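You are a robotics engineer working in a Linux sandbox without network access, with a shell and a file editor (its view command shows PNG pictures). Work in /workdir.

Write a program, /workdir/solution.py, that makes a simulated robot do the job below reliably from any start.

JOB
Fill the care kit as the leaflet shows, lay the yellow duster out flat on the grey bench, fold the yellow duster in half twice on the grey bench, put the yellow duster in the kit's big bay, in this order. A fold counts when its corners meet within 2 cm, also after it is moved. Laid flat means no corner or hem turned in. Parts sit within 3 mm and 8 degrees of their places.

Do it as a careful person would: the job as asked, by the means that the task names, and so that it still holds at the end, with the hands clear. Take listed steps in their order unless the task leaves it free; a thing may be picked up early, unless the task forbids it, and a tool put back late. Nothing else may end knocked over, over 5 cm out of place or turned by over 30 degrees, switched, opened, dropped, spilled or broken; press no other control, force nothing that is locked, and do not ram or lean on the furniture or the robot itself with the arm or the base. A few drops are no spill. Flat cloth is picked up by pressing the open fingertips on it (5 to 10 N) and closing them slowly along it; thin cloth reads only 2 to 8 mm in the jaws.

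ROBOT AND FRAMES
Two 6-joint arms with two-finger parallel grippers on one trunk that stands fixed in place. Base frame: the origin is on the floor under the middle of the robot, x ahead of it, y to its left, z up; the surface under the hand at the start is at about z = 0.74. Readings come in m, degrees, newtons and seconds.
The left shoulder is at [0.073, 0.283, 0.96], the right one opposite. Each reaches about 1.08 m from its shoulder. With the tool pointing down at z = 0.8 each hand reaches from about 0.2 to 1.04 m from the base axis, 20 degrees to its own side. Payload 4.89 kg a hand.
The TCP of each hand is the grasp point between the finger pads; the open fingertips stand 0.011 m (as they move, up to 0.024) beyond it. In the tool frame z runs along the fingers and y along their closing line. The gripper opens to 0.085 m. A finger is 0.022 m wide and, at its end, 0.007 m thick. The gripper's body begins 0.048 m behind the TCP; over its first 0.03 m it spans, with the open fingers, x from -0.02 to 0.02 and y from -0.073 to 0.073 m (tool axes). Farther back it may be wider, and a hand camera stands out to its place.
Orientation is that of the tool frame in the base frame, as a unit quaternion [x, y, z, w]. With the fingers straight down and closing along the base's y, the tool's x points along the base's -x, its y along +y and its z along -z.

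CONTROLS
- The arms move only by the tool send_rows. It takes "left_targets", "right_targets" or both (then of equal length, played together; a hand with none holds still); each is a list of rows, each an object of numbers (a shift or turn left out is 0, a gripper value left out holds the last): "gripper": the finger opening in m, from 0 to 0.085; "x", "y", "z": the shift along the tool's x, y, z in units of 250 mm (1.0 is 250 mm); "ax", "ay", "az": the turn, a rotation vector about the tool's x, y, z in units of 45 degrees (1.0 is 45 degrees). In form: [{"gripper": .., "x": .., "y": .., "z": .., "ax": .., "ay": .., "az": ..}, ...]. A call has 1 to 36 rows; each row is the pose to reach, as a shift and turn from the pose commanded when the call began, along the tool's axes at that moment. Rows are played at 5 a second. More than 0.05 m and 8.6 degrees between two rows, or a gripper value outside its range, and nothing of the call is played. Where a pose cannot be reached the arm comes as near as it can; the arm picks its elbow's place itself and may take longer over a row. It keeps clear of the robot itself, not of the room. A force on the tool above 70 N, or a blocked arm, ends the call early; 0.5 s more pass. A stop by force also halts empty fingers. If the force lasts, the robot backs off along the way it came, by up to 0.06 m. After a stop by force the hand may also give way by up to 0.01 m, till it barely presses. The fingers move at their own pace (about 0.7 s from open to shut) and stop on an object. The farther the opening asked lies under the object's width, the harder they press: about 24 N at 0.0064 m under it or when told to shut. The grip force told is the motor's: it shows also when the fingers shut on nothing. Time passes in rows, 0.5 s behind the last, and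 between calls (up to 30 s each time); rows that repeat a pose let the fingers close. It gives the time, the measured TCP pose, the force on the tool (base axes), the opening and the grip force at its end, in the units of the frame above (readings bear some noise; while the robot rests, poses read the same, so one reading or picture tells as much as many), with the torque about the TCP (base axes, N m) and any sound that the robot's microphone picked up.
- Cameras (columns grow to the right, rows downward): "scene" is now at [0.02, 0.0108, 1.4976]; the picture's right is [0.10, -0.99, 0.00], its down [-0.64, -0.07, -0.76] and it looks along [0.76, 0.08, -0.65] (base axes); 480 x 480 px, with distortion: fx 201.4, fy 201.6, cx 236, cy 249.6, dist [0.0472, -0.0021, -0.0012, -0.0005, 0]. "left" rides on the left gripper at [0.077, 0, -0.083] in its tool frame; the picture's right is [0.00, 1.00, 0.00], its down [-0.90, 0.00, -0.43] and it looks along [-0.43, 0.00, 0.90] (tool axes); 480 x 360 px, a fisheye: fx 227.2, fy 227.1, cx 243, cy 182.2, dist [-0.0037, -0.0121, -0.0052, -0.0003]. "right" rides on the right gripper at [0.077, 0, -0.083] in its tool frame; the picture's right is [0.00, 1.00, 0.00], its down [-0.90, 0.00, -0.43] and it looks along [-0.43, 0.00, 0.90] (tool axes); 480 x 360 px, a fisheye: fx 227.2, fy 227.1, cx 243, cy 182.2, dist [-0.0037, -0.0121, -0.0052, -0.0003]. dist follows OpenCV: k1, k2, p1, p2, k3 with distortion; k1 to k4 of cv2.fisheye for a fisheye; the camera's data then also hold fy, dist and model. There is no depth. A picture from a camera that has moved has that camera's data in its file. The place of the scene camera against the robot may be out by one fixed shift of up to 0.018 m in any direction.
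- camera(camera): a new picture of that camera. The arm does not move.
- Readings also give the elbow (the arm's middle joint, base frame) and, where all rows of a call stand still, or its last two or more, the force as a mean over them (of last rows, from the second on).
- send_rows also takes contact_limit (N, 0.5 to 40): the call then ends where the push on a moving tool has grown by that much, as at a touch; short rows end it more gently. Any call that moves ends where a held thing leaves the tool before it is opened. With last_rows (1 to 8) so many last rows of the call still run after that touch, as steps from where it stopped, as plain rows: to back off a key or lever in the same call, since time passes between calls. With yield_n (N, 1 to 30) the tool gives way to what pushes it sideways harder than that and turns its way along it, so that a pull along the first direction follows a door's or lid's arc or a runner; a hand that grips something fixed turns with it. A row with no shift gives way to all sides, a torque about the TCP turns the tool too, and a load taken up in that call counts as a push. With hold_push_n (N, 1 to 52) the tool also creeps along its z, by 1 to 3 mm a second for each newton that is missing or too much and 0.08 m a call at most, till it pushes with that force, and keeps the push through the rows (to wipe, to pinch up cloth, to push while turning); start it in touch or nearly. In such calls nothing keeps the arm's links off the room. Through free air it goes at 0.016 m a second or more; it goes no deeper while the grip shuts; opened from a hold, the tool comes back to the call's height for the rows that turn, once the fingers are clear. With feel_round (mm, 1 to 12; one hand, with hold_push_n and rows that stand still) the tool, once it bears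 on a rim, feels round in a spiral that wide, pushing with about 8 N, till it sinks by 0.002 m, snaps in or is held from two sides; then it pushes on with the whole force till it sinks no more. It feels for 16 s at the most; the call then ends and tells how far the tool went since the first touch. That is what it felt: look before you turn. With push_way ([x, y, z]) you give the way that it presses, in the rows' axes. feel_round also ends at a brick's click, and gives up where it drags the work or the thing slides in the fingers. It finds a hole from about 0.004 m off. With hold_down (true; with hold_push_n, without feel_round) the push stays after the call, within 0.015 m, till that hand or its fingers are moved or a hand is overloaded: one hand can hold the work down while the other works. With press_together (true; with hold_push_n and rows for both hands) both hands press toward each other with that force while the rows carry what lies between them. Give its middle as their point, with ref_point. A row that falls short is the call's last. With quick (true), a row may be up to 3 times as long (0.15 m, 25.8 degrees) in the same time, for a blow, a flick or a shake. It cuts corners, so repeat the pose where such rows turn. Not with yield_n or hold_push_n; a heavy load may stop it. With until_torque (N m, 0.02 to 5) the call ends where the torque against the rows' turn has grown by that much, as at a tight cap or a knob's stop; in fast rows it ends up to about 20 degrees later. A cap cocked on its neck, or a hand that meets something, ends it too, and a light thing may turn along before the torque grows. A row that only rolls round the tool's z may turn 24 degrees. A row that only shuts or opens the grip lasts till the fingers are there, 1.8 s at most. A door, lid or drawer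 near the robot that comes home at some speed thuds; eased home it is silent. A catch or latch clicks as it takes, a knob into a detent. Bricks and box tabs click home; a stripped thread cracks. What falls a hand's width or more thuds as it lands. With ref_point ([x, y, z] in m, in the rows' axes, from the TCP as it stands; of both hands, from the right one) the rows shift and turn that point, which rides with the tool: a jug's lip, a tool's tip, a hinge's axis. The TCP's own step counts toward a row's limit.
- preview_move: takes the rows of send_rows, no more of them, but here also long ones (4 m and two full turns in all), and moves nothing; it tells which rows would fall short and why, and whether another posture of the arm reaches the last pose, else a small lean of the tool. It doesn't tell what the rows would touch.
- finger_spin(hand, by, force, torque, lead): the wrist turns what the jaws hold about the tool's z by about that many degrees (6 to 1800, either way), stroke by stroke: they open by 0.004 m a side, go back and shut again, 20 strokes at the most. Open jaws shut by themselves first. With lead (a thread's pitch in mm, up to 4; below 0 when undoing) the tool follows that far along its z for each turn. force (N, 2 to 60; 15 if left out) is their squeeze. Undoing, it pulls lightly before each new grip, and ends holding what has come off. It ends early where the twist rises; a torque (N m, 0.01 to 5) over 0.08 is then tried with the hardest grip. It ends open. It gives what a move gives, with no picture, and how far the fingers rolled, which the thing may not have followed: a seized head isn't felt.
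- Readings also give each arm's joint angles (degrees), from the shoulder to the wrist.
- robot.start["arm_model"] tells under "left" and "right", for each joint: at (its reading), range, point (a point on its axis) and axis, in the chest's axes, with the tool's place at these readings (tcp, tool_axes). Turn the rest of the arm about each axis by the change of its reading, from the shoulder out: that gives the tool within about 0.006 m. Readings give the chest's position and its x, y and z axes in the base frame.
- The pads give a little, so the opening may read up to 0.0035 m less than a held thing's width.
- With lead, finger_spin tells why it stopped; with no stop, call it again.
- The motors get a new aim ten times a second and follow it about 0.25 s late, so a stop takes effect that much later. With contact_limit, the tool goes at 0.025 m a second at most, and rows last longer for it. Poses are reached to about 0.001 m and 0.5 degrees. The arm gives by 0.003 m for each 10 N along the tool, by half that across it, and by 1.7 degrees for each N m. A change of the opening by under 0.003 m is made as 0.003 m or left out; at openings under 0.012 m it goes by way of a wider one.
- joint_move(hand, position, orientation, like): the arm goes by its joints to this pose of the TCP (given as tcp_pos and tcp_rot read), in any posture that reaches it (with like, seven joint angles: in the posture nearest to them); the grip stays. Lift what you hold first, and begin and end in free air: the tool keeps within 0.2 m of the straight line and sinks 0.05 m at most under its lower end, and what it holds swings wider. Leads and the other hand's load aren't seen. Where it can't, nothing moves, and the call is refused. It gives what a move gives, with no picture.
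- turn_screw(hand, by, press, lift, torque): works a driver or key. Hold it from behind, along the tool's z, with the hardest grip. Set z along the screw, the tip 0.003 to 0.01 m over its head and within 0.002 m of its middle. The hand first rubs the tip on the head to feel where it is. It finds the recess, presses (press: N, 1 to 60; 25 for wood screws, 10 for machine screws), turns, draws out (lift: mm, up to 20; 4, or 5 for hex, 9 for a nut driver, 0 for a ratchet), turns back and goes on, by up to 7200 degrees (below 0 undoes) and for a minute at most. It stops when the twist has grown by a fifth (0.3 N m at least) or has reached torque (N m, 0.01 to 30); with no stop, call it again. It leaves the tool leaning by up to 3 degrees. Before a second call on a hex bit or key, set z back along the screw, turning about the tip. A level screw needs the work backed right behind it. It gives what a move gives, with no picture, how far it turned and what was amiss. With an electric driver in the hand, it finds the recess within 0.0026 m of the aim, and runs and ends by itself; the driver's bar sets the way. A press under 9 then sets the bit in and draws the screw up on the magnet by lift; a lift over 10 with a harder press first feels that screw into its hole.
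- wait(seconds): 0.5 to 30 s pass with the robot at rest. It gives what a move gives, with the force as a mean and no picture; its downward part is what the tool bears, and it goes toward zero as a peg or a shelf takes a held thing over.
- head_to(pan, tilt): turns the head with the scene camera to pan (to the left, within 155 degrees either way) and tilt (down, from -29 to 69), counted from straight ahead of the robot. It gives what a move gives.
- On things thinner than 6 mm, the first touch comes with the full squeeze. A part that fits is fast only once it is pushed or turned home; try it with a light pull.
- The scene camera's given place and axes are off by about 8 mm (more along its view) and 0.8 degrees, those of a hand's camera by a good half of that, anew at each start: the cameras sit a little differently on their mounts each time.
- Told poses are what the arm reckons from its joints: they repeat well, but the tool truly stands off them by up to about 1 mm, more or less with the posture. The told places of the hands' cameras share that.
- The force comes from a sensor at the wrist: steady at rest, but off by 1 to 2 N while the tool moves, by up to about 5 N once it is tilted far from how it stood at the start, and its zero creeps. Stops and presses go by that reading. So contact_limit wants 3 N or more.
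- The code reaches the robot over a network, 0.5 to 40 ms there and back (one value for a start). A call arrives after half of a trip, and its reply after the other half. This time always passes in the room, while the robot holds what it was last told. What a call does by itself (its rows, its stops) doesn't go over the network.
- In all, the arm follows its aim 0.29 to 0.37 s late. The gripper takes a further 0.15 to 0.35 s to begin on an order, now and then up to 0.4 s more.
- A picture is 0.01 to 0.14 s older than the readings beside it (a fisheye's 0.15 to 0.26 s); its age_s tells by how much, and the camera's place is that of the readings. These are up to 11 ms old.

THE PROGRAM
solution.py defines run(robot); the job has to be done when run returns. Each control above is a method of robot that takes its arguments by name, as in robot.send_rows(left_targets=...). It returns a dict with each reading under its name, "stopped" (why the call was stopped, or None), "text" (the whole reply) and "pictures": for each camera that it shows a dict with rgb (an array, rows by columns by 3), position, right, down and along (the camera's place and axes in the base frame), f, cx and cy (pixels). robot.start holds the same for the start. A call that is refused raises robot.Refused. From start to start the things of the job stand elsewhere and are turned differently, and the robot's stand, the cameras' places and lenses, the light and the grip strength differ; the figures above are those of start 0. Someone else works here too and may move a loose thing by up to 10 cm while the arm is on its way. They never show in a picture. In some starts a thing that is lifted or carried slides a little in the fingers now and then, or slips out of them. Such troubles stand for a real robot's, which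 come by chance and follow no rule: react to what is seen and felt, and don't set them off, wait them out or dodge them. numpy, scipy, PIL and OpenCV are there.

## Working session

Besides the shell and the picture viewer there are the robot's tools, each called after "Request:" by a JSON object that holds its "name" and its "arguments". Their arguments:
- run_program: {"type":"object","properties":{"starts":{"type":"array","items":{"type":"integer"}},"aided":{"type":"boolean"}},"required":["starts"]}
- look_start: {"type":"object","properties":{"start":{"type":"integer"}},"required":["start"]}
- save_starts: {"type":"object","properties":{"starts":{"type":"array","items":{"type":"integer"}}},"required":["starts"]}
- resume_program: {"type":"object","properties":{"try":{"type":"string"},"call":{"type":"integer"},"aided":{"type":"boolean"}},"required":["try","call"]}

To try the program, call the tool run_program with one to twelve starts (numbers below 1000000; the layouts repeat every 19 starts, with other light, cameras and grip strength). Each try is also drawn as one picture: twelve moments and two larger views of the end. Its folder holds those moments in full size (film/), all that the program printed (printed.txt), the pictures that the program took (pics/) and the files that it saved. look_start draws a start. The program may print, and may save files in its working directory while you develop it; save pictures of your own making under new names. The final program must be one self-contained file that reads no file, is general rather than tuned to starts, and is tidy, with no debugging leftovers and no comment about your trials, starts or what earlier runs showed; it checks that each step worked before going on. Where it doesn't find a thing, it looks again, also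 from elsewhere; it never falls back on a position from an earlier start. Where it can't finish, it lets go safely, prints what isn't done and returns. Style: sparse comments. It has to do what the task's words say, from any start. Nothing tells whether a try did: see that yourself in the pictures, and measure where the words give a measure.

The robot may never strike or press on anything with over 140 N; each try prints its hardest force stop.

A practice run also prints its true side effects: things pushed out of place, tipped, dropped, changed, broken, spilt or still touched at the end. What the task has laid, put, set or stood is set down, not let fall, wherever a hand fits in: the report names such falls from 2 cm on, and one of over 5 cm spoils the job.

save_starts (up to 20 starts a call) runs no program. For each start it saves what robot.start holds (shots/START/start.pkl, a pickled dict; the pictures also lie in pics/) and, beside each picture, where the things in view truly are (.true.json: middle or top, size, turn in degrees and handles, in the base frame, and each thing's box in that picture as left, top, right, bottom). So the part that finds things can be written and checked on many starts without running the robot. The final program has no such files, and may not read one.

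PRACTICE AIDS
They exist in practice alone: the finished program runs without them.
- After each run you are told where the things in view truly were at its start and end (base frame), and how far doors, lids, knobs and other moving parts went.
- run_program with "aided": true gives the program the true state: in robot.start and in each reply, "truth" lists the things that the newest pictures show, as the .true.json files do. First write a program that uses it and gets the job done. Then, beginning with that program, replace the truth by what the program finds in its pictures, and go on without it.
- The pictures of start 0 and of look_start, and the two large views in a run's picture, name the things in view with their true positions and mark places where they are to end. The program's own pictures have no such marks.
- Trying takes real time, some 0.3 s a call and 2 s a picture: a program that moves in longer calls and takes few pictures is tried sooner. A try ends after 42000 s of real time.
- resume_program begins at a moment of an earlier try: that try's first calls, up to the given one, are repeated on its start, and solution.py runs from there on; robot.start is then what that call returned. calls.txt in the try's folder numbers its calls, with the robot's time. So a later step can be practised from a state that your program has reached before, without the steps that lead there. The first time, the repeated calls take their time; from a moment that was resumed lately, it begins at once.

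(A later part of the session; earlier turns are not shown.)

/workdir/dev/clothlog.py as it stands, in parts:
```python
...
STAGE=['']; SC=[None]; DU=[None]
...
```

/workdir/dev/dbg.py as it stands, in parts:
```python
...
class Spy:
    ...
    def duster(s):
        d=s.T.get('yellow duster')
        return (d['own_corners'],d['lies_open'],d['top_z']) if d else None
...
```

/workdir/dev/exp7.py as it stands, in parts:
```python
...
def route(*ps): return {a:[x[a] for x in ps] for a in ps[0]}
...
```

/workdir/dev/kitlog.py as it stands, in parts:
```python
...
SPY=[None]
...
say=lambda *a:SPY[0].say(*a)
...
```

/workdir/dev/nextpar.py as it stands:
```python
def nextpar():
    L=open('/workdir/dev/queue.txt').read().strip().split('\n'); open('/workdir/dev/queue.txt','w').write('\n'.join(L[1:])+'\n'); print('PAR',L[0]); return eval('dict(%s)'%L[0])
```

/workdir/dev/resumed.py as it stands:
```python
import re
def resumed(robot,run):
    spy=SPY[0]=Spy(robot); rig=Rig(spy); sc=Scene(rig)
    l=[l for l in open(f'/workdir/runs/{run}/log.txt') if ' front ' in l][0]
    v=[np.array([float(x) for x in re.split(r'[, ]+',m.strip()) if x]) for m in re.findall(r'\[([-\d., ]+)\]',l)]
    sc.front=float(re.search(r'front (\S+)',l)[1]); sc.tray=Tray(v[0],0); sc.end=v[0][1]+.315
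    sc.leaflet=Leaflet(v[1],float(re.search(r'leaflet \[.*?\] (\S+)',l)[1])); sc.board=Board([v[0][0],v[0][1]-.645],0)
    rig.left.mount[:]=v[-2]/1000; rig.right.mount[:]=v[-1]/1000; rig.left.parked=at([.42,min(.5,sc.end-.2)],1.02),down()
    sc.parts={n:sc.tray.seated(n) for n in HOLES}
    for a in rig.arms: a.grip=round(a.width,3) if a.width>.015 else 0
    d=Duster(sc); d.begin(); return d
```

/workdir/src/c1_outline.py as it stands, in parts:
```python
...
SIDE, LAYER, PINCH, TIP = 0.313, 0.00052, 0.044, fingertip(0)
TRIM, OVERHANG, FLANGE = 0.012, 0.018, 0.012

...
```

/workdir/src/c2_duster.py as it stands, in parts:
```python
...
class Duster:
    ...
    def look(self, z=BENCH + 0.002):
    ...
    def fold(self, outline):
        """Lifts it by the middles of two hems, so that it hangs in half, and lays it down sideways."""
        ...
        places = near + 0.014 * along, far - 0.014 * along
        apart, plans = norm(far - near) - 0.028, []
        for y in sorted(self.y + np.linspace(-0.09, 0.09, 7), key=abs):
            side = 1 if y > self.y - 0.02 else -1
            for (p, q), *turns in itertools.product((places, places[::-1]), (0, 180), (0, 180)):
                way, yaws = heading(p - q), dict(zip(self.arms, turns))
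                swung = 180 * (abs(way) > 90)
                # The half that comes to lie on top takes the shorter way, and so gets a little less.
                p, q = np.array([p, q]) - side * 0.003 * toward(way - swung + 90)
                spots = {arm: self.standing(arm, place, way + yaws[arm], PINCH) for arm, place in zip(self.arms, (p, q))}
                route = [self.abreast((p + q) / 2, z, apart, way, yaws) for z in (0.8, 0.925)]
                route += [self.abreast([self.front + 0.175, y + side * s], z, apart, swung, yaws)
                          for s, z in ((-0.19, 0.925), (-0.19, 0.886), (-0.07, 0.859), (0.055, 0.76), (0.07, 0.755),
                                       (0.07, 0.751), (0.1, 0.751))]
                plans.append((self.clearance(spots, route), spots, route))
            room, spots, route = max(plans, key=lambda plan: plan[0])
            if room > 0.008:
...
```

```bash
cd /workdir && cat src/a_base.py
```

```text
"""Fills the care kit, then spreads the duster, folds it twice and lays it in the big bay."""
import functools
import itertools

import cv2
import numpy as np
from scipy.ndimage import gaussian_filter1d, minimum_filter1d
from scipy.spatial.transform import Rotation

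BENCH = 0.74
UP = np.array([0.0, 0.0, 1.0])
OPEN = 0.085
CORNERS = np.array(list(itertools.product((-1, 1), repeat=3)))


class Trouble(Exception):
    """A step did not go as planned."""


class Lost(Exception):
    """A thing of the job cannot be found any more."""


# ---------------------------------------------------------------- geometry

def unit(v):
    v = np.asarray(v, float)
    return v / (np.linalg.norm(v, axis=-1, keepdims=True) + 1e-12)


def norm(v):
    return np.linalg.norm(v, axis=-1)


def at(xy, z):
    return np.array([xy[0], xy[1], z], float)


def heading(v):
    return float(np.degrees(np.arctan2(v[1], v[0])))


def toward(degrees):
    return np.array([np.cos(np.radians(degrees)), np.sin(np.radians(degrees)), 0.0])


def wrap(degrees, period=360):
    return (degrees + period / 2) % period - period / 2


def turn(axis, degrees):
    return Rotation.from_rotvec(unit(axis) * np.radians(degrees)).as_matrix()


def aligning(a, b):
    """The least turn that takes direction a to b."""
    return turn(np.cross(a, b), heading([a @ b, norm(np.cross(a, b))]))


def rotvec(R):
    return Rotation.from_matrix(R).as_rotvec()


def down(yaw=0.0, pitch=0.0):
    """Tool pointing down; at yaw 0 it closes along y, and pitch tips the fingers away from the camera."""
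    return turn(UP, yaw) @ turn([0, 1, 0], 180 - pitch)


def fingertip(opening):
    """How far the fingertips stand beyond the TCP."""
    return 0.0571 * np.sqrt(1 - ((opening / 2 - 0.0048) / 0.0571) ** 2) - 0.0322


@functools.lru_cache(64)
def hand_boxes(opening):
    """Boxes (middles, half sizes) that fill the gripper, in the tool frame."""
    half, tip = opening / 2, fingertip(opening)
    finger = [(0.011, half, half + 0.0075, tip - 0.038, tip),
              (0.011, half, half + 0.015, tip - 0.045, tip - 0.018),
              (0.02, half - 0.004, half + 0.031, tip - 0.075, tip - 0.04),
              (0.02, 0, 0.05 + 0.55 * half, -0.11, -0.062)]
    boxes = [([-x, a, near], [x, b, far]) for x, *ys, near, far in finger for a, b in (ys, (-ys[1], -ys[0]))]
    boxes += [([-0.032, -0.04, -0.1], [0.032, 0.04, -0.07]), ([-0.045, -0.045, -0.3], [0.045, 0.045, -0.1]),
              ([0.03, -0.025, -0.125], [0.1, 0.025, -0.07]), ([-0.055, -0.03, -0.125], [-0.03, 0.03, -0.077])]
    low, high = np.array(boxes).transpose(1, 0, 2)
    return (low + high) / 2, (high - low) / 2


# ---------------------------------------------------------------- cameras

# From shade to glare: the logarithms of brightness, red over green and green over blue, against the bench's grey.
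COLOURS = {
    "cream": [(0.25, 0.08, 0.2), (0.55, 0.04, 0.13), (0.8, -0.03, 0.03), (1.15, -0.06, -0.02)],
    "white": [(0.4, 0.05, 0.06), (0.7, -0.06, -0.06), (1.1, -0.1, -0.07)],
    "orange": [(-0.9, 0.66, 0.75), (-0.2, 0.5, 1.15), (0.15, 0.33, 1.02), (0.5, 0.12, 0.62), (0.7, 0.07, 0.5)],
    "brown": [(-1.3, 0.34, 0.28), (-0.6, 0.58, 0.44), (0.15, 0.34, 0.38)],
    "black": [(-1.7, 0.07, 0.03), (-0.8, 0.12, 0.05), (-0.35, 0.12, 0.05)],
    "tan": [(-0.7, 0.35, 0.33), (-0.1, 0.27, 0.4), (0.3, 0.18, 0.33), (0.6, 0.07, 0.21)],
    "steel": [(-0.5, 0.04, 0.08), (0.35, 0.04, 0.09)],
    "bristle": [(-1.4, 0.1, 0.07), (-0.5, 0.17, 0.13), (0.15, 0.12, 0.13)],
    "green": [(-0.9, -0.6, 0.42), (-0.1, -0.86, 0.42), (0.3, -0.5, 0.23), (0.7, -0.2, 0.06)],
    "olive": [(-0.9, 0.06, 0.2), (0.05, 0.03, 0.19)],
    "red": [(-0.9, 1, 0.17), (-0.3, 1.25, 0.2), (0.15, 0.68, 0.11), (0.55, 0.27, 0)],
    "amber": [(-0.8, 0.66, 0.5), (-0.3, 0.6, 0.9), (0.1, 0.38, 0.85), (0.45, 0.17, 0.33)],
    "grey": [(-0.9, 0, 0), (0.3, 0, 0)],
}


def pick(image, uv):
    """The image's values at these pixels; 0 outside it."""
    flat = np.asarray(uv, np.float32).reshape(-1, 2)
    padded = np.resize(flat, (len(flat) // 1024 + 1, 1024, 2)) if len(flat) else np.zeros((1, 1, 2), np.float32)
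    values = cv2.remap(image, padded, None, cv2.INTER_LINEAR).reshape(-1, *image.shape[2:])
    return values[:len(flat)].reshape(np.shape(uv)[:-1] + image.shape[2:])


class View:
    """A picture of a hand's fisheye camera; mount is a correction of the camera's place, in its own axes."""

    def __init__(self, picture, hand, mount):
        self.rgb = np.asarray(picture["rgb"])
        u, _, v = np.linalg.svd(np.array([picture["right"], picture["down"], picture["along"]], float).T)
        self.told = np.array(picture["position"], float), u @ v
        self.focal = np.array([picture["f"], picture["fy"]])
        self.middle = np.array([picture["cx"], picture["cy"]])
        self.k = np.array(picture["dist"], float)
        self.hand = hand
        self.remount(mount)
        self.clear = self.unhidden()
        self.colour = self.balanced()
        self.tint = np.log(self.colour + 0.12) @ np.float32([[1 / 3, 1, 0], [1 / 3, -1, 1], [1 / 3, 0, -1]])
        self.matches = {}

    def unhidden(self):
        """1 where the picture shows the room, 0 on the gripper and at the rim."""
        p, R, opening = self.hand
        clear = np.zeros(self.rgb.shape[:2], np.uint8)
        cv2.circle(clear, tuple(self.middle.astype(int).tolist()), int(self.focal[0]), 1, -1)
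        for middle, size in list(zip(*hand_boxes(opening)))[:-3]:
            box = p + (middle + CORNERS * (size + 0.002)) @ R.T
            cv2.fillConvexPoly(clear, cv2.convexHull(self.project(box).astype(np.int32)), 0)
        clear[[0, -1]] = clear[:, [0, -1]] = 0
        return cv2.erode(clear, np.ones((3, 3))).astype(np.float32)

    def balanced(self):
        """The picture in units of the bench's grey."""
        rgb = self.rgb.astype(np.float32)
        pixels = cv2.blur(rgb, (5, 5))[self.clear > 0][::7]
        pixels = pixels[(pixels.max(1) > 35) & (pixels.max(1) < 190)] + 1
        grey = np.ones(3)
        for tolerance in (0.25, 0.15, 0.1):
            tint = pixels / grey
            spread = np.ptp(tint, axis=1) / tint.max(1)
            grey = np.median(pixels[spread <= max(tolerance, np.percentile(spread, 5))], 0)
        return (rgb / grey).astype(np.float32)

    def match(self, name):
        """Near 1 where the picture has this colour."""
        if name not in self.matches:
            scale = np.float32([0.16, 0.05, 0.06]) + np.float32([0, 0.1, 0.12]) * np.abs(COLOURS[name]).max(0)
            keys, tint = np.float32(COLOURS[name] / scale), np.float32(self.tint / scale)
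            far = np.inf
            for a, b in zip(keys, keys[1:]):
                share = np.clip((tint - a) @ (b - a) / ((b - a) @ (b - a)), 0, 1)
                far = np.minimum(far, ((tint - a - share[..., None] * (b - a)) ** 2).sum(-1))
            self.matches[name] = np.exp(-0.5 * far)
        return self.matches[name]

    def yellow(self):
        """From 0 to 1 as a pixel goes from the bench's, the wood's or a part's colour to the duster's."""
        _, red, yellow = np.moveaxis(cv2.GaussianBlur(self.tint, (0, 0), 0.7), -1, 0)
        return np.clip((yellow - 2 * red - 0.12) / 0.2, 0, 1) * (red > -0.25)

    def remount(self, mount):
        p, R = self.told
        self.p = p + R @ mount[:3]
        self.R = R @ Rotation.from_rotvec(mount[3:]).as_matrix()

    def project(self, points):
        q = (np.asarray(points, float) - self.p) @ self.R
        r = norm(q[..., :2]) + 1e-12
        angle = np.minimum(np.arctan2(r, q[..., 2]), 1.5)
        bent = angle * np.polyval([*self.k[::-1], 1], angle ** 2)
        return q[..., :2] * (bent / r)[..., None] * self.focal + self.middle

    def sample(self, image, points):
        return pick(image, self.project(points))


class Grid:
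    """A level raster: rows run along x, columns along y."""

    def __init__(self, low, high, cell):
        self.low, self.cell = np.array(low[:2], float), cell
        self.shape = tuple(np.ceil((np.array(high[:2]) - self.low) / cell).astype(int))
        self.xy = self.low + cell * np.stack(np.indices(self.shape), -1)

    def points(self, z):
        return np.dstack([self.xy, np.full(self.shape, z)])

    def place(self, index):
        return self.low + self.cell * np.asarray(index, float)

    def mosaic(self, views, images, z=BENCH):
        """The images laid on this level, each where its camera is the nearest; and how well a cell is seen."""
        points = self.points(z)
        weights = np.array([(view.sample(view.clear, points) > 0.99) * (0.4 / norm(points - view.p)) ** 8
                            for view in views])
        total = sum(w * view.sample(image, points) for w, view, image in zip(weights, views, images))
        return total / (weights.sum(0) + 1e-9), weights.sum(0)

    def peaks(self, score, count, apart):
        score, found = score.copy(), []
        while len(found) < count and score.max() > 0:
            found.append(self.place(np.unravel_index(np.argmax(score), score.shape)))
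            score[norm(self.xy - found[-1]) < apart] = 0
        return found


# ---------------------------------------------------------------- arms

class Arm:
    def __init__(self, side, start):
        self.side = side
        model = start["arm_model"][side]
        joints = np.array(model["point"])
        normal = np.array(model["axis"][1])
        planar = joints - np.outer(joints @ normal, normal)
        self.base = joints[0] + np.array(start["chest position"])
        self.links = norm(planar[3] - planar[1]), norm(planar[4] - planar[3])
        self.span = sum(self.links)
        along = np.array(model["axis"][6])
        self.wrist = abs((joints[6] - joints[5]) @ model["axis"][5])
        self.offset = (np.array(model["tcp"]) - joints[0]) @ normal
        self.length = abs((np.array(model["tcp"]) - joints[5]) @ along)
        self.sign = np.sign(self.base[1])
        self.parked = at([0.42, 0.38 if self.sign > 0 else -0.68], 1.02), down()
        self.mount = np.zeros(6)
        self.grip = OPEN
        self.read(start)
        self.p, self.R = self.tcp, self.axes

    def read(self, reply):
        self.tcp = np.array(reply[self.side + "_tcp_pos"], float)
        self.axes = Rotation.from_quat(reply[self.side + "_tcp_rot"]).as_matrix()
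        self.force = np.array(reply.get(self.side + "_mean force", reply[self.side + "_contact_force"]), float)
        self.width = float(reply[self.side + "_gripper_width"])

    def wrist_joints(self, p, R):
        """Where the wrist's last and first joint are for this pose, and the normal of the arm's plane."""
        last = p - R[:, 2] * self.length
        d = last - self.base
        normal = toward(heading(d) + 90 - np.degrees(np.arcsin(np.clip(self.offset / norm(d[:2]), -1, 1))))
        return last, last - self.wrist * unit(np.cross(R[:, 2], normal)) - self.offset * normal, normal

    def reaches(self, p, R, spare=0.015):
        _, first, normal = self.wrist_joints(p, R)
        return (0.22 < norm(first - self.base) < self.span - spare and abs(R[:, 2] @ normal) < 0.92
                and abs(self.roll(p, R)) < 168)

    def roll(self, p, R):
        normal = self.wrist_joints(p, R)[2]
        return heading([normal @ R[:, 1], -normal @ R[:, 0]])

    def yaw(self):
        return heading((aligning(self.R[:, 2], -UP) @ self.R)[:, 1]) - 90

    def between(self, start, goal):
        """The turn that it takes, and the poses on the way; the wrist rolls the way that its range allows."""
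        (p, R), (q, S) = start[:2], goal[:2]
        axis = np.cross(R[:, 2], S[:, 2])
        tilt = heading([R[:, 2] @ S[:, 2], norm(axis)])
        spin = heading((S[:, 0] @ turn(axis, tilt) @ R)[:2])
        spin += 360 * round((self.roll(p, R) - self.roll(q, S) - spin) / 360)
        return np.hypot(tilt, spin), lambda s: (p + s * (q - p), turn(axis, s * tilt) @ R @ turn(UP, s * spin))

    def leaning(self, p, R, spare=0.02):
        """R, tipped away from the shoulder as far as it takes to reach p."""
        axis = np.cross(p - self.base, UP)
        for degrees in range(0, 65, 2):
            if norm(self.wrist_joints(p, turn(axis, degrees) @ R)[1] - self.base) < self.span - spare:
                break
        return turn(axis, degrees) @ R

    def balls(self, p, R):
        """Balls (middle, radius) that fill the arm at this pose."""
        last, first, normal = self.wrist_joints(p, R)
        side = np.sign(self.offset) * normal
        upper, fore = self.links
        d = min(norm(first - self.base), self.span)
        ahead = (upper ** 2 - fore ** 2 + d ** 2) / (2 * d)
        way = unit(first - self.base)
        elbow = self.base + ahead * way + np.sqrt(max(upper ** 2 - ahead ** 2, 0)) * unit(UP - way * way[2])
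        knee = first + self.offset * normal
        x, y, z = R.T
        limbs = [(self.base + 0.138 * side, elbow + 0.138 * side, 0.065), (elbow, elbow + 0.16 * side, 0.065),
                 (elbow, first, 0.045), (first - 0.02 * side, knee, 0.042),
                 (knee + 0.02 * unit(knee - last), last, 0.042), (last - 0.02 * z, p - 0.1 * z, 0.042),
                 (p - 0.06 * z - 0.055 * y, p - 0.06 * z + 0.055 * y, 0.02), (p - 0.083 * z + 0.075 * x, p - 0.1 * z, 0.025),
                 (p - 0.06 * z, p + 0.01 * z, 0.018)]
        return (np.concatenate([np.linspace(a, b, 9) for a, b, _ in limbs]),
                np.repeat([radius for *_, radius in limbs], 9))

    def row(self, p, R, grip):
        shift = self.R.T @ (p - self.p) / 0.25
        spin = np.degrees(rotvec(self.R.T @ R)) / 45
        return dict(zip(("x", "y", "z", "ax", "ay", "az", "gripper"), map(float, [*shift, *spin, grip])))


class Rig:
    """Both arms and the cameras, in base coordinates."""

    def __init__(self, robot):
        self.robot = robot
        self.left, self.right = Arm("left", robot.start), Arm("right", robot.start)
        self.arms = self.left, self.right

    def other(self, arm):
        return self.right if arm is self.left else self.left

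    def gap(self, poses):
        """The room between the arms at these poses; an arm left out stays where it is."""
        (a, ra), (b, rb) = (arm.balls(*poses.get(arm, (arm.p, arm.R))[:2]) for arm in self.arms)
        return (norm(a[:, None] - b) - ra[:, None] - rb).min()

    def allows(self, arm, p, R, spare=0.008):
        """Whether the arm can take this pose while the other one is parked."""
        other = self.other(arm)
        return arm.reaches(p, R, spare) and self.gap({arm: (p, R), other: other.parked}) > 0.08

    def play(self, rows, **options):
        """Plays rows of (place, axes, opening) for each arm; tells why they were stopped, if they were."""
        count = len(next(iter(rows.values())))
        for first in range(0, count, 36):
            part = {arm: r[first:first + 36] for arm, r in rows.items()}
            targets = {arm.side + "_targets": [arm.row(*row) for row in r] for arm, r in part.items()}
            reply = self.robot.send_rows(**targets, **options)
            stopped = reply["stopped"]
            for arm in self.arms:
                arm.read(reply)
            for arm, r in part.items():
                arm.p, arm.R, arm.grip = r[-1]
                astray = norm(arm.tcp - arm.p) > 0.012 or norm(rotvec(arm.R.T @ arm.axes)) > 0.08
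                rested = len(r) > 2 and norm(r[-1][0] - r[-3][0]) < 1e-6 and norm(arm.force) < 4
                if stopped or astray or rested or "hold_push_n" in options:
                    arm.p, arm.R = arm.tcp, arm.axes
                if astray and not options:
                    stopped = stopped or "the %s hand fell short" % arm.side
            if stopped:
                return stopped
        return None

    def move(self, routes, speed=0.2, rest=0, **options):
        """Leads each arm through its waypoints (place, axes, opening); what is left out stays as it is."""
        last = {arm: (arm.p, arm.R, arm.grip) for arm in routes}
        rows = {arm: [] for arm in routes}
        for k in range(max(map(len, routes.values()))):
            goal = {}
            for arm, route in routes.items():
                given = (*route[k], None, None)[:3] if k < len(route) else (None,) * 3
                goal[arm] = tuple(old if new is None else new for old, new in zip(last[arm], given))
            ways = {arm: arm.between(last[arm], goal[arm]) for arm in routes}
            steps = max(max(5 * norm(goal[arm][0] - last[arm][0]) / speed, ways[arm][0] / 8) for arm in routes)
            steps = max(1, int(np.ceil(steps - 1e-6)))
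            for arm in routes:
                rows[arm] += [(*ways[arm][1](s), goal[arm][2]) for s in np.arange(1, steps + 1) / steps]
            last = goal
        stopped = self.play({arm: r + r[-1:] * rest for arm, r in rows.items()}, **options)
        if stopped and not options:
            raise Trouble(stopped)
        return stopped

    def go(self, arm, p=None, R=None, grip=None, **options):
        return self.move({arm: [(p, R, grip)]}, **options)

    def settle(self, *arms):
        """Rests, then takes the measured poses as the commanded ones."""
        reply = self.robot.wait(seconds=0.5)
        for arm in self.arms:
            arm.read(reply)
        for arm in arms:
            arm.p, arm.R = arm.tcp, arm.axes

    def look(self, arm):
        reply = self.robot.camera(camera=arm.side)
        return View(reply["pictures"][arm.side], (arm.tcp, arm.axes, arm.width), arm.mount)
```

```bash
cd /workdir && cat dev/zs.py dev/ph.py dev/f2.py dev/st2.py; python3 dev/ph.py 080 | cut -c1-200; python3 dev/f2.py 080; python3 dev/st2.py 080 | cut -c1-220; ls runs/080_start100
```

```text
import sys,glob,cv2,numpy as np
# zoomed sheet of snaps: run cam(0/1) cols
fs=sorted(glob.glob(f'/workdir/runs/{sys.argv[1]}/snap*.png')); k=int(sys.argv[2]); cols=int(sys.argv[3])
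if sys.argv[4:]: fs=[fs[int(i)] for i in sys.argv[4:]]
ims=[]
for f in fs:
    im=cv2.imread(f); c=cv2.resize(im[360*k+30:360*k+230,150:330],None,fx=2,fy=2,interpolation=cv2.INTER_CUBIC); cv2.putText(c,f[-6:-4],(5,20),0,.6,(0,255,0),2); ims.append(c)
while len(ims)%cols: ims.append(ims[0]*0)
cv2.imwrite('/workdir/dev/a.png',np.vstack([np.hstack(ims[i:i+cols]) for i in range(0,len(ims),cols)]))
import sys,glob,pickle,numpy as np
# pinch history of each corner, and its role in the packet
for d in sorted(sum((glob.glob(f'/workdir/runs/{r}_start*') for r in sys.argv[1:]),[]),key=lambda d:(d.split('_start')[0],int(d.split('start')[1]))):
    try: R=pickle.load(open(d+'/looks.pkl','rb'))
    except Exception: continue
    hist=[[] for _ in range(4)]; strip=pack=None; n=0
    for r in R:
        if not r['true']: continue
        C=np.array(r['true'][0])
        if r['stage']=='spread' and 'spots' in r and strip is None:
            n+=1; S=np.array(r['spots']); D=np.linalg.norm(S[:,None,:2]-C[:,:2],axis=2); k=D.argmin(1)
            if r is not R[-1] and R[R.index(r)+1 if False else [id(x) for x in R].index(id(r))+1]['stage']=='fold': continue
            for j,kk in enumerate(k):
                if D[j,kk]<.06: hist[kk].append((n,int(k[1-j]) if len(k)>1 and D[1-j,k[1-j]]<.09 else -1))
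        elif r['stage']=='fold' and strip is None: strip=C
        elif r['stage']=='fold_again' and np.ptp(C[:,0])<.07 and pack is None: pack=C
    if strip is None or pack is None: continue
    near=np.argsort(strip[:,0])[:2]; far=np.argsort(strip[:,0])[2:]
    inner,outer=near[np.argsort(pack[near,2])]
    def h(k,mate): return ''.join('%s%d'%('P' if m==mate else 'x' if m>=0 else '?',n-1-i) for i,m in hist[k])
    P=(pack-[*pack[far,:2].mean(0),.74])*1000
    print(d[-12:],'n',n-1,'spread %.0f'%np.linalg.norm(P[:,None]-P,axis=2).max(),'inner',P[inner].round().astype(int),h(inner,outer).ljust(8),'outer',P[outer].round().astype(int),h(outer,inner).ljust(8),'far',h(far[0],far[1]),h(far[1],far[0]))
import sys,glob,pickle,numpy as np
# fold 1: how far the top half's corners protrude (outward, along), near and far
for r in sys.argv[1:]:
  out=[]
  for d in sorted(glob.glob(f'/workdir/runs/{r}_start*'),key=lambda d:int(d.split('start')[1])):
    try: R=pickle.load(open(d+'/looks.pkl','rb'))
    except Exception: continue
    S=[x for x in R if x['stage']=='fold' and x['true']]; P=[x for x in R if x['stage']=='fold_again' and x['true'] and np.ptp(np.array(x['true'][0])[:,0])<.07]
    if not S or not P: continue
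    strip,pack=np.array(S[0]['true'][0]),np.array(P[0]['true'][0])
    near=np.argsort(strip[:,0])[:2]; inner,outer=near[np.argsort(pack[near,2])]
    mate=lambda k:[j for j in((k+1)%4,(k-1)%4) if j not in near][0]
    hy=np.mean([x['views'][0][1][1]+x['views'][1][1][1] for x in R if x['stage']=='fold_again'][:1])/2
    sg=np.sign(strip[:,1].mean()-hy)
    n=(strip[inner]-strip[outer])*1000*[-1,sg,1]; f=(strip[mate(inner)]-strip[mate(outer)])*1000*[1,sg,1]
    out.append([n[1],f[1],n[0],f[0]]); print(d[-12:],'LR'[int(sg<0)],'near',n.round().astype(int),'far',f.round().astype(int))
  print('mean',np.mean(out,0).round(1),'sd',np.std(out,0).round(1))
import sys,glob,re,numpy as np
# the two held corners through fold 2, relative to the nearer hand's fingertips; first the one that ends on top
for d in sorted(glob.glob(f'/workdir/runs/{sys.argv[1]}_start*'),key=lambda d:int(d.split('start')[1])):
    L=open(d+'/log.txt').read().split('\n')
    fl=[l for l in L if 'LOOK spread' in l][-1]
    i=[k for k,l in enumerate(L) if 'LOOK fold ' in l]
    if not i: continue
    S=np.array(eval(re.match(r'\s*CORNERS (.*) quad',L[i[0]+1])[1])); near=np.argsort(S[:,0])[:2]; near=near[np.argsort(S[near,2])]
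    out=['%s flat top %s strip %s'%(d.split('start')[1],fl.split()[-1],(S[near]-[*S[near[0],:2],740]).tolist())]
    n=0
    for l in L:
        m=re.search(r'SNAP (\S+) (\[\[.*?\]\]) \(.*?\) (\[.*?\]) (\[\[.*\]\])',l)
        if m and n<2:
            C,w,H=(np.array(eval(x)) for x in m.groups()[1:]); k=np.argmin(abs(H[:,1]-C[near,1].mean())); sg=1-2*k
            out.append('%s %s %s %s'%(m[1],'LR'[k],(w*1e4).astype(int).tolist() if n==0 else '',((C[near]-H[k])*[1,sg,1]).tolist())); n+=1
    print(' | '.join(out))
080_start100 n 5 spread 17 inner [-9  7  4] x3P2x1   outer [-11   2  11] P2       far P4x3x1P0 P0
080_start101 n 7 spread 28 inner [-14   0   5] x6P3P1   outer [-18  12  13] x5x4P3x2P1 far x6x4x2P0 P0
080_start102 n 6 spread 22 inner [-1 -6  3] x5x4P2   outer [-17   1  10] x3P2x1   far x5x4P0 x3x1P0
080_start103 n 6 spread 9 inner [5 5 3] P4P2x1   outer [-1  0  7] P4x3P2   far P5x3P0 P5x1P0
080_start104 n 4 spread 18 inner [-3 -3  3]          outer [-14   3   8] x1       far ?3P2P0 P2x1P0
080_start105 n 5 spread 17 inner [ 3  9 10] P2x1     outer [-7  3 12] x4x3P2   far x4x3x1P0 P0
080_start106 n 5 spread 18 inner [-13  -2   4] P2       outer [-16   1   6] x3P2x1   far P4x3x1P0 P0
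080_start107 n 3 spread 23 inner [-4 12  1]          outer [-16   7   6] ?2x1     far P0 x1P0
080_start108 n 5 spread 19 inner [-4  9  4] P3x1     outer [-14   8   6] x4P3     far x4P2x1P0 P2P0
080_start109 n 13 spread 18 inner [-6  2  3] x11?9P6x5P2x1 outer [-14  -4   8] x12x10x7x3P2 far x12x11x10P8x7x5P4x1P0 P8P4x3P0
080_start110 n 4 spread 20 inner [ 2 -7  4] x2       outer [-15 -10   6] x1       far x3x1P0 x2P0
080_start111 n 2 spread 17 inner [9 6 7] P0       outer [ 6 12  8] x1P0     far x1 
080_start100 L near [-2  7  6] far [-2  8  1]
080_start101 R near [-10   9  18] far [3 8 0]
080_start102 R near [5 9 0] far [-4 16 -1]
080_start103 L near [-2  7  3] far [1 7 2]
080_start104 R near [4 7 2] far [-6  9  0]
080_start105 L near [3 8 0] far [-7 12  6]
080_start106 R near [-2  8  1] far [2 5 2]
080_start107 L near [6 3 2] far [-6 12  0]
080_start108 L near [0 8 2] far [0 9 0]
080_start109 L near [ 4 11  4] far [-5 12  5]
080_start110 L near [-1  7 -1] far [2 4 3]
080_start111 R near [-4  8  2] far [0 2 3]
mean [ 7.7  8.7  0.1 -1.8] sd [1.8 3.8 4.4 3.5]
100 flat top 0.752 strip [[0, 0, 4], [2, 7, 10]] | scooped L [23, 23] [[-7, 1, 13], [-7, 8, 14]] | laid L  [[6, 1, 14], [6, 8, 13]]
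101 flat top 0.755 strip [[0, 0, 1], [10, -9, 19]] | scooped R [23, 23] [[-6, -11, 11], [-7, 1, 13]] | laid R  [[3, -10, 13], [4, 2, 13]]
102 flat top 0.75 strip [[0, 0, 1], [5, 9, 1]] | scooped R [22, 56] [[-8, 8, 21], [-6, 0, 9]] | laid R  [[10, 9, 20], [4, 1, 10]]
103 flat top 0.749 strip [[0, 0, 1], [2, 7, 4]] | scooped L [23, 23] [[-10, 1, 20], [-12, 8, 25]] | laid L  [[9, 1, 22], [11, 7, 24]]
104 flat top 0.751 strip [[0, 0, 1], [-4, -7, 3]] | scooped R [28, 23] [[-6, 3, 10], [-9, 6, 19]] | laid R  [[5, 2, 11], [9, 6, 18]]
105 flat top 0.751 strip [[0, 0, 1], [3, -8, 1]] | scooped L [32, 28] [[-13, 9, 26], [-11, 2, 19]] | laid L  [[12, 10, 26], [9, 2, 22]]
106 flat top 0.746 strip [[0, 0, 3], [2, -8, 4]] | scooped R [28, 23] [[-6, 5, 12], [-5, 12, 12]] | laid R  [[6, 4, 14], [6, 11, 11]]
107 flat top 0.749 strip [[0, 0, 1], [-6, 3, 3]] | scooped L [28, 32] [[-6, 8, 11], [-10, 11, 20]] | laid L  [[4, 9, 12], [8, 12, 19]]
108 flat top 0.751 strip [[0, 0, 14], [0, 8, 16]] | scooped L [25, 25] [[-7, 6, 13], [-10, 12, 20]] | laid L  [[6, 6, 15], [9, 12, 20]]
109 flat top 0.748 strip [[0, 0, 4], [-4, 11, 8]] | scooped L [28, 31] [[-6, -2, 10], [-7, 4, 15]] | laid L  [[6, -1, 12], [8, 4, 15]]
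110 flat top 0.749 strip [[0, 0, 1], [-1, -7, 2]] | scooped L [23, 28] [[-14, -12, 26], [-5, -11, 9]] | laid L  [[12, -12, 25], [5, -11, 10]]
111 flat top 0.752 strip [[0, 0, 1], [4, -8, 3]] | scooped R [25, 25] [[-11, -3, 19], [-10, 4, 20]] | laid R  [[10, -3, 21], [10, 5, 19]]
calls.txt
film
film.png
log.txt
looks.pkl
pics
printed.txt
snap00.png
snap01.png
snap02.png
snap03.png
snap04.png
solution.py
truthlog.pkl
```

```bash
cd /workdir && python3 dev/f2.py 060; for s in 100 103 107; do grep -n "LOOK spread" runs/080_start$s/log.txt | tail -2 | cut -c1-200;  grep -n "LOOK spread" runs/060_start$s/log.txt | tail -1 | cut -c1-200; done; cat dev/nextpar.py; cat dev/kitlog.py | head -60; python3 dev/zs.py 080_start103 0 2 0 1; cp dev/a.png dev/b.png; python3 dev/zs.py 080_start100 0 2 0 1; python3 -c "
import cv2,numpy as np
cv2.imwrite('/workdir/dev/a.png',np.hstack([cv2.imread('/workdir/dev/b.png'),cv2.imread('/workdir/dev/a.png')]))"
```

```text
060_start100 L near [ 5 -4 -1] far [ 0 -7 -2]
060_start101 R near [ 0 13  7] far [-3  7  4]
060_start102 R near [-3 -8 -1] far [  3 -13   0]
060_start103 L near [1 5 3] far [-5  9  4]
060_start104 R near [3 7 2] far [-5 10 -1]
060_start105 L near [-8 -3  3] far [-2  3  3]
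060_start106 R near [-1  6  5] far [1 6 2]
060_start107 L near [ 3 10  2] far [-4 10  0]
060_start108 L near [4 4 3] far [-3  4  1]
060_start109 L near [2 8 4] far [-3 12  3]
060_start110 L near [-2  5  0] far [-3  6  1]
060_start111 R near [0 6 2] far [-3  6  5]
mean [ 4.1  4.4  0.3 -2.3] sd [5.8 7.  3.4 2.3]
31:[88 239s 958r] LOOK spread area 0.87 open 0.84 whole 1 sides [280.9, 297.9, 287.2, 293.7] flaw [0] true [303.0, 262.7, 314.2, 270.1, 412.6, 402.6] top 0.765 
37:[104 284s 1142r] LOOK spread area 1.03 open 0.99 whole 1 sides [316.8, 318.6, 321.8, 316.9] flaw [1] true [311.2, 315.0, 316.0, 311.2, 439.9, 446.2] top 0.752 
27:[72 177s 791r] LOOK spread area 1.03 open 1.0 whole 1 sides [313.9, 318.0, 322.6, 319.8] flaw [1] true [312.1, 307.0, 316.0, 315.0, 444.1, 439.8] top 0.75 
40:[104 289s 1226r] LOOK spread area 0.99 open 0.97 whole 1 sides [318.6, 293.6, 308.4, 326.9] flaw [0] true [315.0, 279.9, 314.0, 316.9, 427.4, 438.8] top 0.754 
46:[120 337s 1413r] LOOK spread area 1.02 open 1.0 whole 1 sides [318.5, 315.2, 314.7, 319.4] flaw [1] true [315.0, 305.0, 316.0, 313.0, 442.0, 441.2] top 0.749 
34:[88 238s 937r] LOOK spread area 1.02 open 1.0 whole 1 sides [313.4, 317.1, 317.1, 318.4] flaw [1] true [308.1, 317.1, 317.0, 308.0, 443.4, 440.5] top 0.751 
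22:[56 134s 517r] LOOK spread area 0.98 open 0.96 whole 1 sides [317.7, 293.1, 311.9, 318.1] flaw [0] true [288.8, 310.2, 312.3, 314.3, 432.9, 433.6] top 0.756 
28:[72 179s 694r] LOOK spread area 1.03 open 0.99 whole 1 sides [315.4, 318.0, 318.7, 318.7] flaw [1] true [313.0, 316.0, 310.0, 317.0, 444.1, 444.1] top 0.749 
29:[72 178s 731r] LOOK spread area 1.03 open 0.98 whole 1 sides [313.5, 320.0, 320.5, 317.5] flaw [1] true [317.0, 315.0, 310.2, 314.2, 448.3, 439.9] top 0.751 
def nextpar():
    L=open('/workdir/dev/queue.txt').read().strip().split('\n'); open('/workdir/dev/queue.txt','w').write('\n'.join(L[1:])+'\n'); print('PAR',L[0]); return eval('dict(%s)'%L[0])
from dbg import *
TN=dict(zip(HOLES,['cream filler stick','orange filler stick','brown filler stick','black filler stick','round wax brush','green wax tin','red wax tin','oil bottle']))
SPY=[None]
def mm(v): return np.round(np.array(v)*1000,1).tolist()
def err(part):
    t=SPY[0].T.get(TN[part.name])
    return 'no truth' if not t else 'err %s tilt %.0f/%s'%(mm(part.p-t['centre']),np.degrees(np.arccos(np.clip(part.axis[2],-1,1))),t['tilt'])
def hook(cls,name,before=None,after=None):
    f=getattr(cls,name)
    def g(self,*a,**k):
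        if before: before(self,*a,**k)
        r=f(self,*a,**k)
        if after: after(self,r,*a,**k)
        return r
    setattr(cls,name,g)
say=lambda *a:SPY[0].say(*a)
def ang(R): return 'yaw %.0f lean %.0f'%(heading(R[:,1])-90,np.degrees(np.arccos(min(1,-R[2,2]))))
hook(Scene,'survey',after=lambda s,r:[say('front',round(s.front,3),'tray',s.tray.p,round(s.tray.sharp,2),'board',round(s.board.sharp,2),'leaflet',s.leaflet.p,round(heading(s.leaflet.R[:,0])),round(s.leaflet.sharp,2),(SPY[0].T.get('care kit leaflet') or {}).get('centre'),mm(s.rig.left.mount),mm(s.rig.right.mount))]+[print('    ',p.name,round(p.mark,2),err(p)) for p in s.parts.values()])
hook(Kit,'take',before=lambda s,g:say('TAKE',g.part.name,g.arm.side,g.part.p,ang(g.R),'open',round(g.opening,3),'worth',round(g.worth,3)),after=lambda s,r,g:say('  took w',g.arm.width,'mark %.2f'%g.part.mark,err(g.part)))
hook(Kit,'enter',before=lambda s,*a:say('  hold in hand',err(s.carried()),'w',s.held.arm.width))
hook(Kit,'looks_seated',after=lambda s,r:say('  SEATED',r,err(s.scene.tray.seated(s.held.part.name))))
hook(Kit,'set_down',before=lambda s,spin,place:say('SET',place,ang(spin@s.held.R)))
hook(Kit,'insert',before=lambda s,spin:say('INSERT',ang(spin@s.held.R)),after=lambda s,r,spin:[say('  home',s.is_home(p.name),'mark %.2f'%p.mark,mm(p.p-s.scene.tray.seated(p.name).p),err(p)) for p in list(s.scene.parts.values())[-1:]])
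hook(Kit,'follow_tray',after=lambda s,r,*a:say('  tray went',mm(r),round(s.scene.tray.sharp,2)))
hook(Kit,'lower',after=lambda s,r,*a:say('  lower',r,'foot',mm(s.carried().rims()[:,2].min()-BENCH),s.held.arm.force))
hook(Kit,'seek',before=lambda s,n,l:say('SEEK',n,l),after=lambda s,r,n,l:say('  found',s.scene.parts[n].p,'%.2f'%s.scene.parts[n].mark,err(s.scene.parts[n])))
hook(Kit,'inspect',after=lambda s,r:say('INSPECT',r,[(round(float(p.mark),2),mm(norm(p.p-s.scene.tray.seated(p.name).p)),round(np.degrees(np.arccos(p.axis[2])))) for p in s.scene.parts.values() if hasattr(p,'mark')]))
hook(Kit,'abandon',before=lambda s:say('ABANDON'))


def dump(s,*a):
    sc=s.scene; pickle.dump(dict(parts={n:(p.p,p.axis) for n,p in sc.parts.items()},duster=sc.duster,front=sc.front,end=sc.end,slabs=[(t.p,heading(t.R[:,0])) for t in (sc.tray,sc.board,sc.leaflet)]),open('scene%d.pkl'%SPY[0].n,'wb'))
hook(Kit,'choose_stage',after=lambda s,r,p,u,anyhow:anyhow and (say('ANYHOW',bool(r)),dump(s)))
```

View /workdir/dev/a.png

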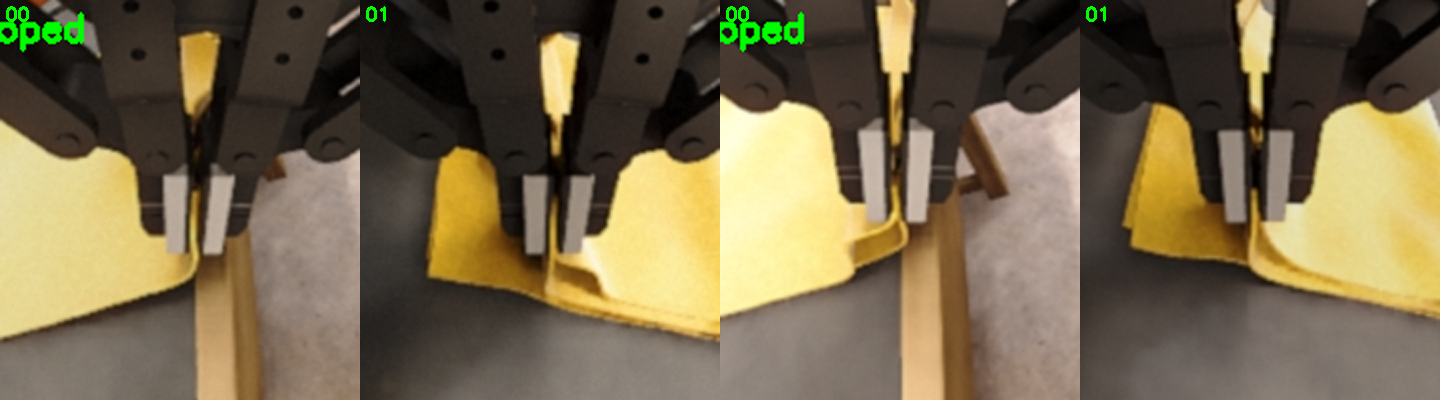

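```bash
cd /workdir && sed -i 's/p, q = np.array(\[p, q\]) - side \* 0.003 \* toward/p, q = np.array([p, q]) - side * SHIFT * toward/' src/c2_duster.py && sed -i 's/^TRIM, OVERHANG, FLANGE = 0.012, 0.018, 0.012/TRIM, OVERHANG, FLANGE, SHIFT = 0.012, 0.018, 0.012, 0.003/' src/c1_outline.py
cat > dev/exp32.py <<'E'
from nextpar import nextpar
@quiet
def run(robot):
    global SHIFT
    P=nextpar(); d=resumed(robot,P['run']); STAGE[0]='spread'; SHIFT=P['shift']
    o=d.look(); f=d.follow
    def tr(tag):
        d.rig.look(d.arms[0]); c=np.array(SPY[0].duster()[0]); say(tag,np.round(c*1000).astype(int).tolist(),[np.round((a.tcp+TIP*a.axes[:,2])*1000).astype(int).tolist() for a in d.arms],[a.width for a in d.arms])
    def follow(route,*a):
        if len(route)==4: 
            tr('pinched'); f(route[:3],*a); tr('hanging'); f(route[3:],*a); tr('touch')
        else: f(route,*a)
    d.follow=follow; tr('flat')
    d.fold(o); say('loose',d.loose)
E
bash dev/mk.sh kitlog.py clothlog.py resumed.py exp32.py
printf "run='080_start107',shift=0.003\nrun='080_start107',shift=0.008\n" > dev/queue.txt; grep -n "LOOK spread" runs/080_start104/log.txt runs/080_start111/log.txt runs/080_start105/log.txt| grep "flaw \[1" | cut -c1-100
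```

```text
runs/080_start104/log.txt:33:[88 231s 997r] LOOK spread area 1.02 open 0.99 whole 1 sides [318.6, 31
runs/080_start111/log.txt:20:[56 139s 492r] LOOK spread area 1.00 open 0.98 whole 1 sides [322.7, 30
runs/080_start105/log.txt:38:[100 236s 912r] LOOK spread area 1.04 open 1.0 whole 1 sides [314.9, 31
```

Request:
{"name": "resume_program", "arguments": {"try": "080_start107", "call": 72, "aided": true}}

```text
start 107: the program ran to its end; ended at 218 s after 24 calls; force stops 0; side effects: none; picture: runs/081_start107/film.png
truly, at the start (base frame, m): green wax tin middle [0.908, -0.16, 0.766], turned 33.0 degrees; red wax tin middle [0.697, -0.173, 0.766], turned 14.0 degrees; oil bottle middle [0.554, -0.174, 0.757], turned -93.0 degrees; cream filler stick middle [0.66, -0.286, 0.783], turned -92.0 degrees; orange filler stick middle [0.682, -0.233, 0.783], turned -92.0 degrees; brown filler stick middle [0.77, -0.166, 0.783], turned -92.0 degrees; black filler stick middle [0.758, -0.228, 0.783], turned -92.0 degrees; round wax brush middle [0.82, -0.233, 0.788], turned -114.0 degrees; yellow duster middle [0.669, 0.15, 0.76], its own corners [[0.712, 0.197, 0.741], [0.767, 0.139, 0.741], [0.623, 0.169, 0.782], [0.61, 0.225, 0.741]], 20% lying open; grey bench top [0.895, 0.11, 0.74], turned -90.0 degrees; kit's big bay top [0.694, 0.435, 0.746], turned -90.0 degrees; care kit tray middle [0.755, 0.435, 0.751], turned -90.0 degrees; polish parts board middle [0.768, -0.228, 0.744], turned -92.0 degrees
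truly, at the end (base frame, m): green wax tin middle [0.908, -0.16, 0.766], turned 33.0 degrees; red wax tin middle [0.697, -0.173, 0.766], turned 14.0 degrees; oil bottle middle [0.554, -0.174, 0.757], turned -93.0 degrees; cream filler stick middle [0.66, -0.286, 0.783], turned -92.0 degrees; orange filler stick middle [0.682, -0.233, 0.783], turned -92.0 degrees; brown filler stick middle [0.77, -0.166, 0.783], turned -92.0 degrees; black filler stick middle [0.758, -0.228, 0.783], turned -92.0 degrees; round wax brush middle [0.82, -0.233, 0.788], turned -114.0 degrees; yellow duster middle [0.731, 0.031, 0.743], its own corners [[0.891, 0.096, 0.741], [0.887, 0.109, 0.741], [0.571, 0.109, 0.743], [0.574, 0.101, 0.741]], 50% lying open; grey bench top [0.895, 0.11, 0.74], turned -90.0 degrees; kit's big bay top [0.694, 0.435, 0.746], turned -90.0 degrees; care kit tray middle [0.755, 0.435, 0.751], turned -90.0 degrees; polish parts board middle [0.768, -0.228, 0.744], turned -92.0 degrees; care kit leaflet middle [1.073, 0.176, 0.873], turned -89.0 degrees
```

Request:
{"name": "resume_program", "arguments": {"try": "080_start107", "call": 72, "aided": true}}

```text
start 107: the program ran to its end; ended at 218 s after 24 calls; force stops 0; side effects: none; picture: runs/082_start107/film.png
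truly, at the start (base frame, m): green wax tin middle [0.908, -0.16, 0.766], turned 33.0 degrees; red wax tin middle [0.697, -0.173, 0.766], turned 14.0 degrees; oil bottle middle [0.554, -0.174, 0.757], turned -93.0 degrees; cream filler stick middle [0.66, -0.286, 0.783], turned -92.0 degrees; orange filler stick middle [0.682, -0.233, 0.783], turned -92.0 degrees; brown filler stick middle [0.77, -0.166, 0.783], turned -92.0 degrees; black filler stick middle [0.758, -0.228, 0.783], turned -92.0 degrees; round wax brush middle [0.82, -0.233, 0.788], turned -114.0 degrees; yellow duster middle [0.669, 0.15, 0.76], its own corners [[0.712, 0.197, 0.741], [0.767, 0.139, 0.741], [0.623, 0.169, 0.782], [0.61, 0.225, 0.741]], 20% lying open; grey bench top [0.895, 0.11, 0.74], turned -90.0 degrees; kit's big bay top [0.694, 0.435, 0.746], turned -90.0 degrees; care kit tray middle [0.755, 0.435, 0.751], turned -90.0 degrees; polish parts board middle [0.768, -0.228, 0.744], turned -92.0 degrees
truly, at the end (base frame, m): green wax tin middle [0.908, -0.16, 0.766], turned 33.0 degrees; red wax tin middle [0.697, -0.173, 0.766], turned 14.0 degrees; oil bottle middle [0.554, -0.174, 0.757], turned -93.0 degrees; cream filler stick middle [0.66, -0.286, 0.783], turned -92.0 degrees; orange filler stick middle [0.682, -0.233, 0.783], turned -92.0 degrees; brown filler stick middle [0.77, -0.166, 0.783], turned -92.0 degrees; black filler stick middle [0.758, -0.228, 0.783], turned -92.0 degrees; round wax brush middle [0.82, -0.233, 0.788], turned -114.0 degrees; yellow duster middle [0.732, 0.027, 0.742], its own corners [[0.892, 0.112, 0.741], [0.887, 0.087, 0.743], [0.573, 0.086, 0.743], [0.575, 0.115, 0.744]], 55% lying open; grey bench top [0.895, 0.11, 0.74],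 turned -90.0 degrees; kit's big bay top [0.694, 0.435, 0.746], turned -90.0 degrees; care kit tray middle [0.755, 0.435, 0.751], turned -90.0 degrees; polish parts board middle [0.768, -0.228, 0.744], turned -92.0 degrees; care kit leaflet middle [1.073, 0.176, 0.873], turned -89.0 degrees
```

```bash
cd /workdir && for r in 081 082; do grep -v "^ *$" runs/${r}_start107/log.txt | cut -c1-260; done
```

```text
PAR run='080_start107',shift=0.003
[3 181s 3r] LOOK spread area 1.03 open 0.99 whole 1 sides [315.5, 317.8, 318.9, 318.9] flaw [1] true [313.0, 316.0, 310.0, 317.0, 444.1, 444.1] top 0.749 
[4 181s 4r] flat [[890, -29, 741], [889, 284, 741], [573, 282, 741], [573, -28, 741]] [[725, 274, 1020], [725, -15, 1020]] [0.0852, 0.0852]
[7 197s 54r]   pinch z [0.7661 0.7656] [0.0032, 0.0024] [[-0.4, -0.1, 6.7], [-0.4, -0.7, 6.8]]
[9 199s 66r] pinched [[891, -9, 741], [887, 271, 741], [572, 266, 741], [575, -12, 741]] [[875, 131, 749], [586, 128, 750]] [0.0024, 0.0024]
[11 203s 87r] hanging [[888, 233, 779], [885, 235, 777], [571, 252, 781], [574, 246, 781]] [[876, 230, 921], [584, 230, 921]] [0.0024, 0.0024]
[13 205s 96r] touch [[888, 221, 744], [885, 224, 742], [571, 242, 744], [574, 233, 745]] [[876, 229, 886], [585, 231, 886]] [0.0024, 0.0024]
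[14 205s 96r] pinched [[888, 221, 744], [885, 223, 742], [571, 242, 744], [574, 233, 745]] [[876, 229, 886], [585, 231, 886]] [0.0024, 0.0024]
[16 209s 119r] hanging [[891, 96, 741], [888, 110, 741], [571, 109, 743], [574, 101, 741]] [[875, -31, 756], [584, -31, 756]] [0.0024, 0.0024]
[18 209s 125r] touch [[892, 96, 741], [888, 110, 741], [571, 109, 743], [574, 101, 741]] [[875, -31, 754], [584, -31, 752]] [0.0024, 0.0024]
[18 209s 125r]   release apart 0.288 [0.0024, 0.0024]
[24 218s 143r] LOOK fold area 0.51 open 0.5 whole 1 sides [158.1, 321.7, 156.6, 317.4] flaw [0] true [13.6, 316.0, 8.8, 317.0, 320.3, 313.1] top 0.756 
      CORNERS [[891, 96, 741], [887, 109, 741], [571, 109, 743], [574, 101, 741]] quad [[572, 111], [567, -47], [889, -47], [890, 109]]
[24 218s 143r] loose 1
PAR run='080_start107',shift=0.008
[3 181s 3r] LOOK spread area 1.03 open 0.99 whole 1 sides [316.0, 317.5, 319.2, 319.1] flaw [1] true [313.0, 316.0, 310.0, 317.0, 444.1, 444.1] top 0.749 
[4 181s 4r] flat [[890, -29, 741], [889, 284, 741], [573, 282, 741], [573, -28, 741]] [[725, 274, 1020], [725, -15, 1020]] [0.0852, 0.0852]
[7 197s 59r]   pinch z [0.7664 0.7659] [0.0036, 0.0044] [[0.4, 1.1, 6.9], [-0.2, 0.7, 6.8]]
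[9 199s 71r] pinched [[890, -14, 741], [889, 263, 741], [572, 259, 741], [574, -14, 741]] [[876, 135, 749], [586, 134, 749]] [0.0024, 0.0024]
[11 203s 93r] hanging [[890, 234, 763], [887, 233, 792], [572, 242, 793], [576, 244, 763]] [[875, 229, 921], [585, 229, 920]] [0.0024, 0.0024]
[13 205s 102r] touch [[892, 217, 741], [887, 227, 758], [572, 243, 760], [575, 230, 741]] [[876, 230, 886], [585, 230, 886]] [0.0024, 0.0024]
[14 205s 103r] pinched [[892, 217, 741], [887, 227, 758], [572, 243, 760], [575, 230, 741]] [[876, 230, 886], [585, 230, 886]] [0.0024, 0.0024]
[16 208s 125r] hanging [[893, 111, 741], [889, 85, 743], [572, 86, 743], [575, 115, 742]] [[875, -31, 756], [584, -31, 756]] [0.0024, 0.0024]
[18 209s 130r] touch [[893, 111, 741], [889, 85, 743], [572, 86, 743], [575, 114, 743]] [[876, -32, 753], [584, -32, 753]] [0.0024, 0.0024]
[18 209s 130r]   release apart 0.288 [0.0024, 0.0024]
[24 218s 150r] LOOK fold area 0.56 open 0.55 whole 1 sides [174.5, 320.2, 171.4, 317.5] flaw [0] true [25.6, 314.0, 29.1, 317.0, 320.1, 313.3] top 0.751 
      CORNERS [[892, 112, 741], [887, 87, 743], [573, 86, 743], [575, 115, 744]] quad [[573, 116], [570, -58], [890, -55], [891, 116]]
[24 218s 150r] loose 1
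```

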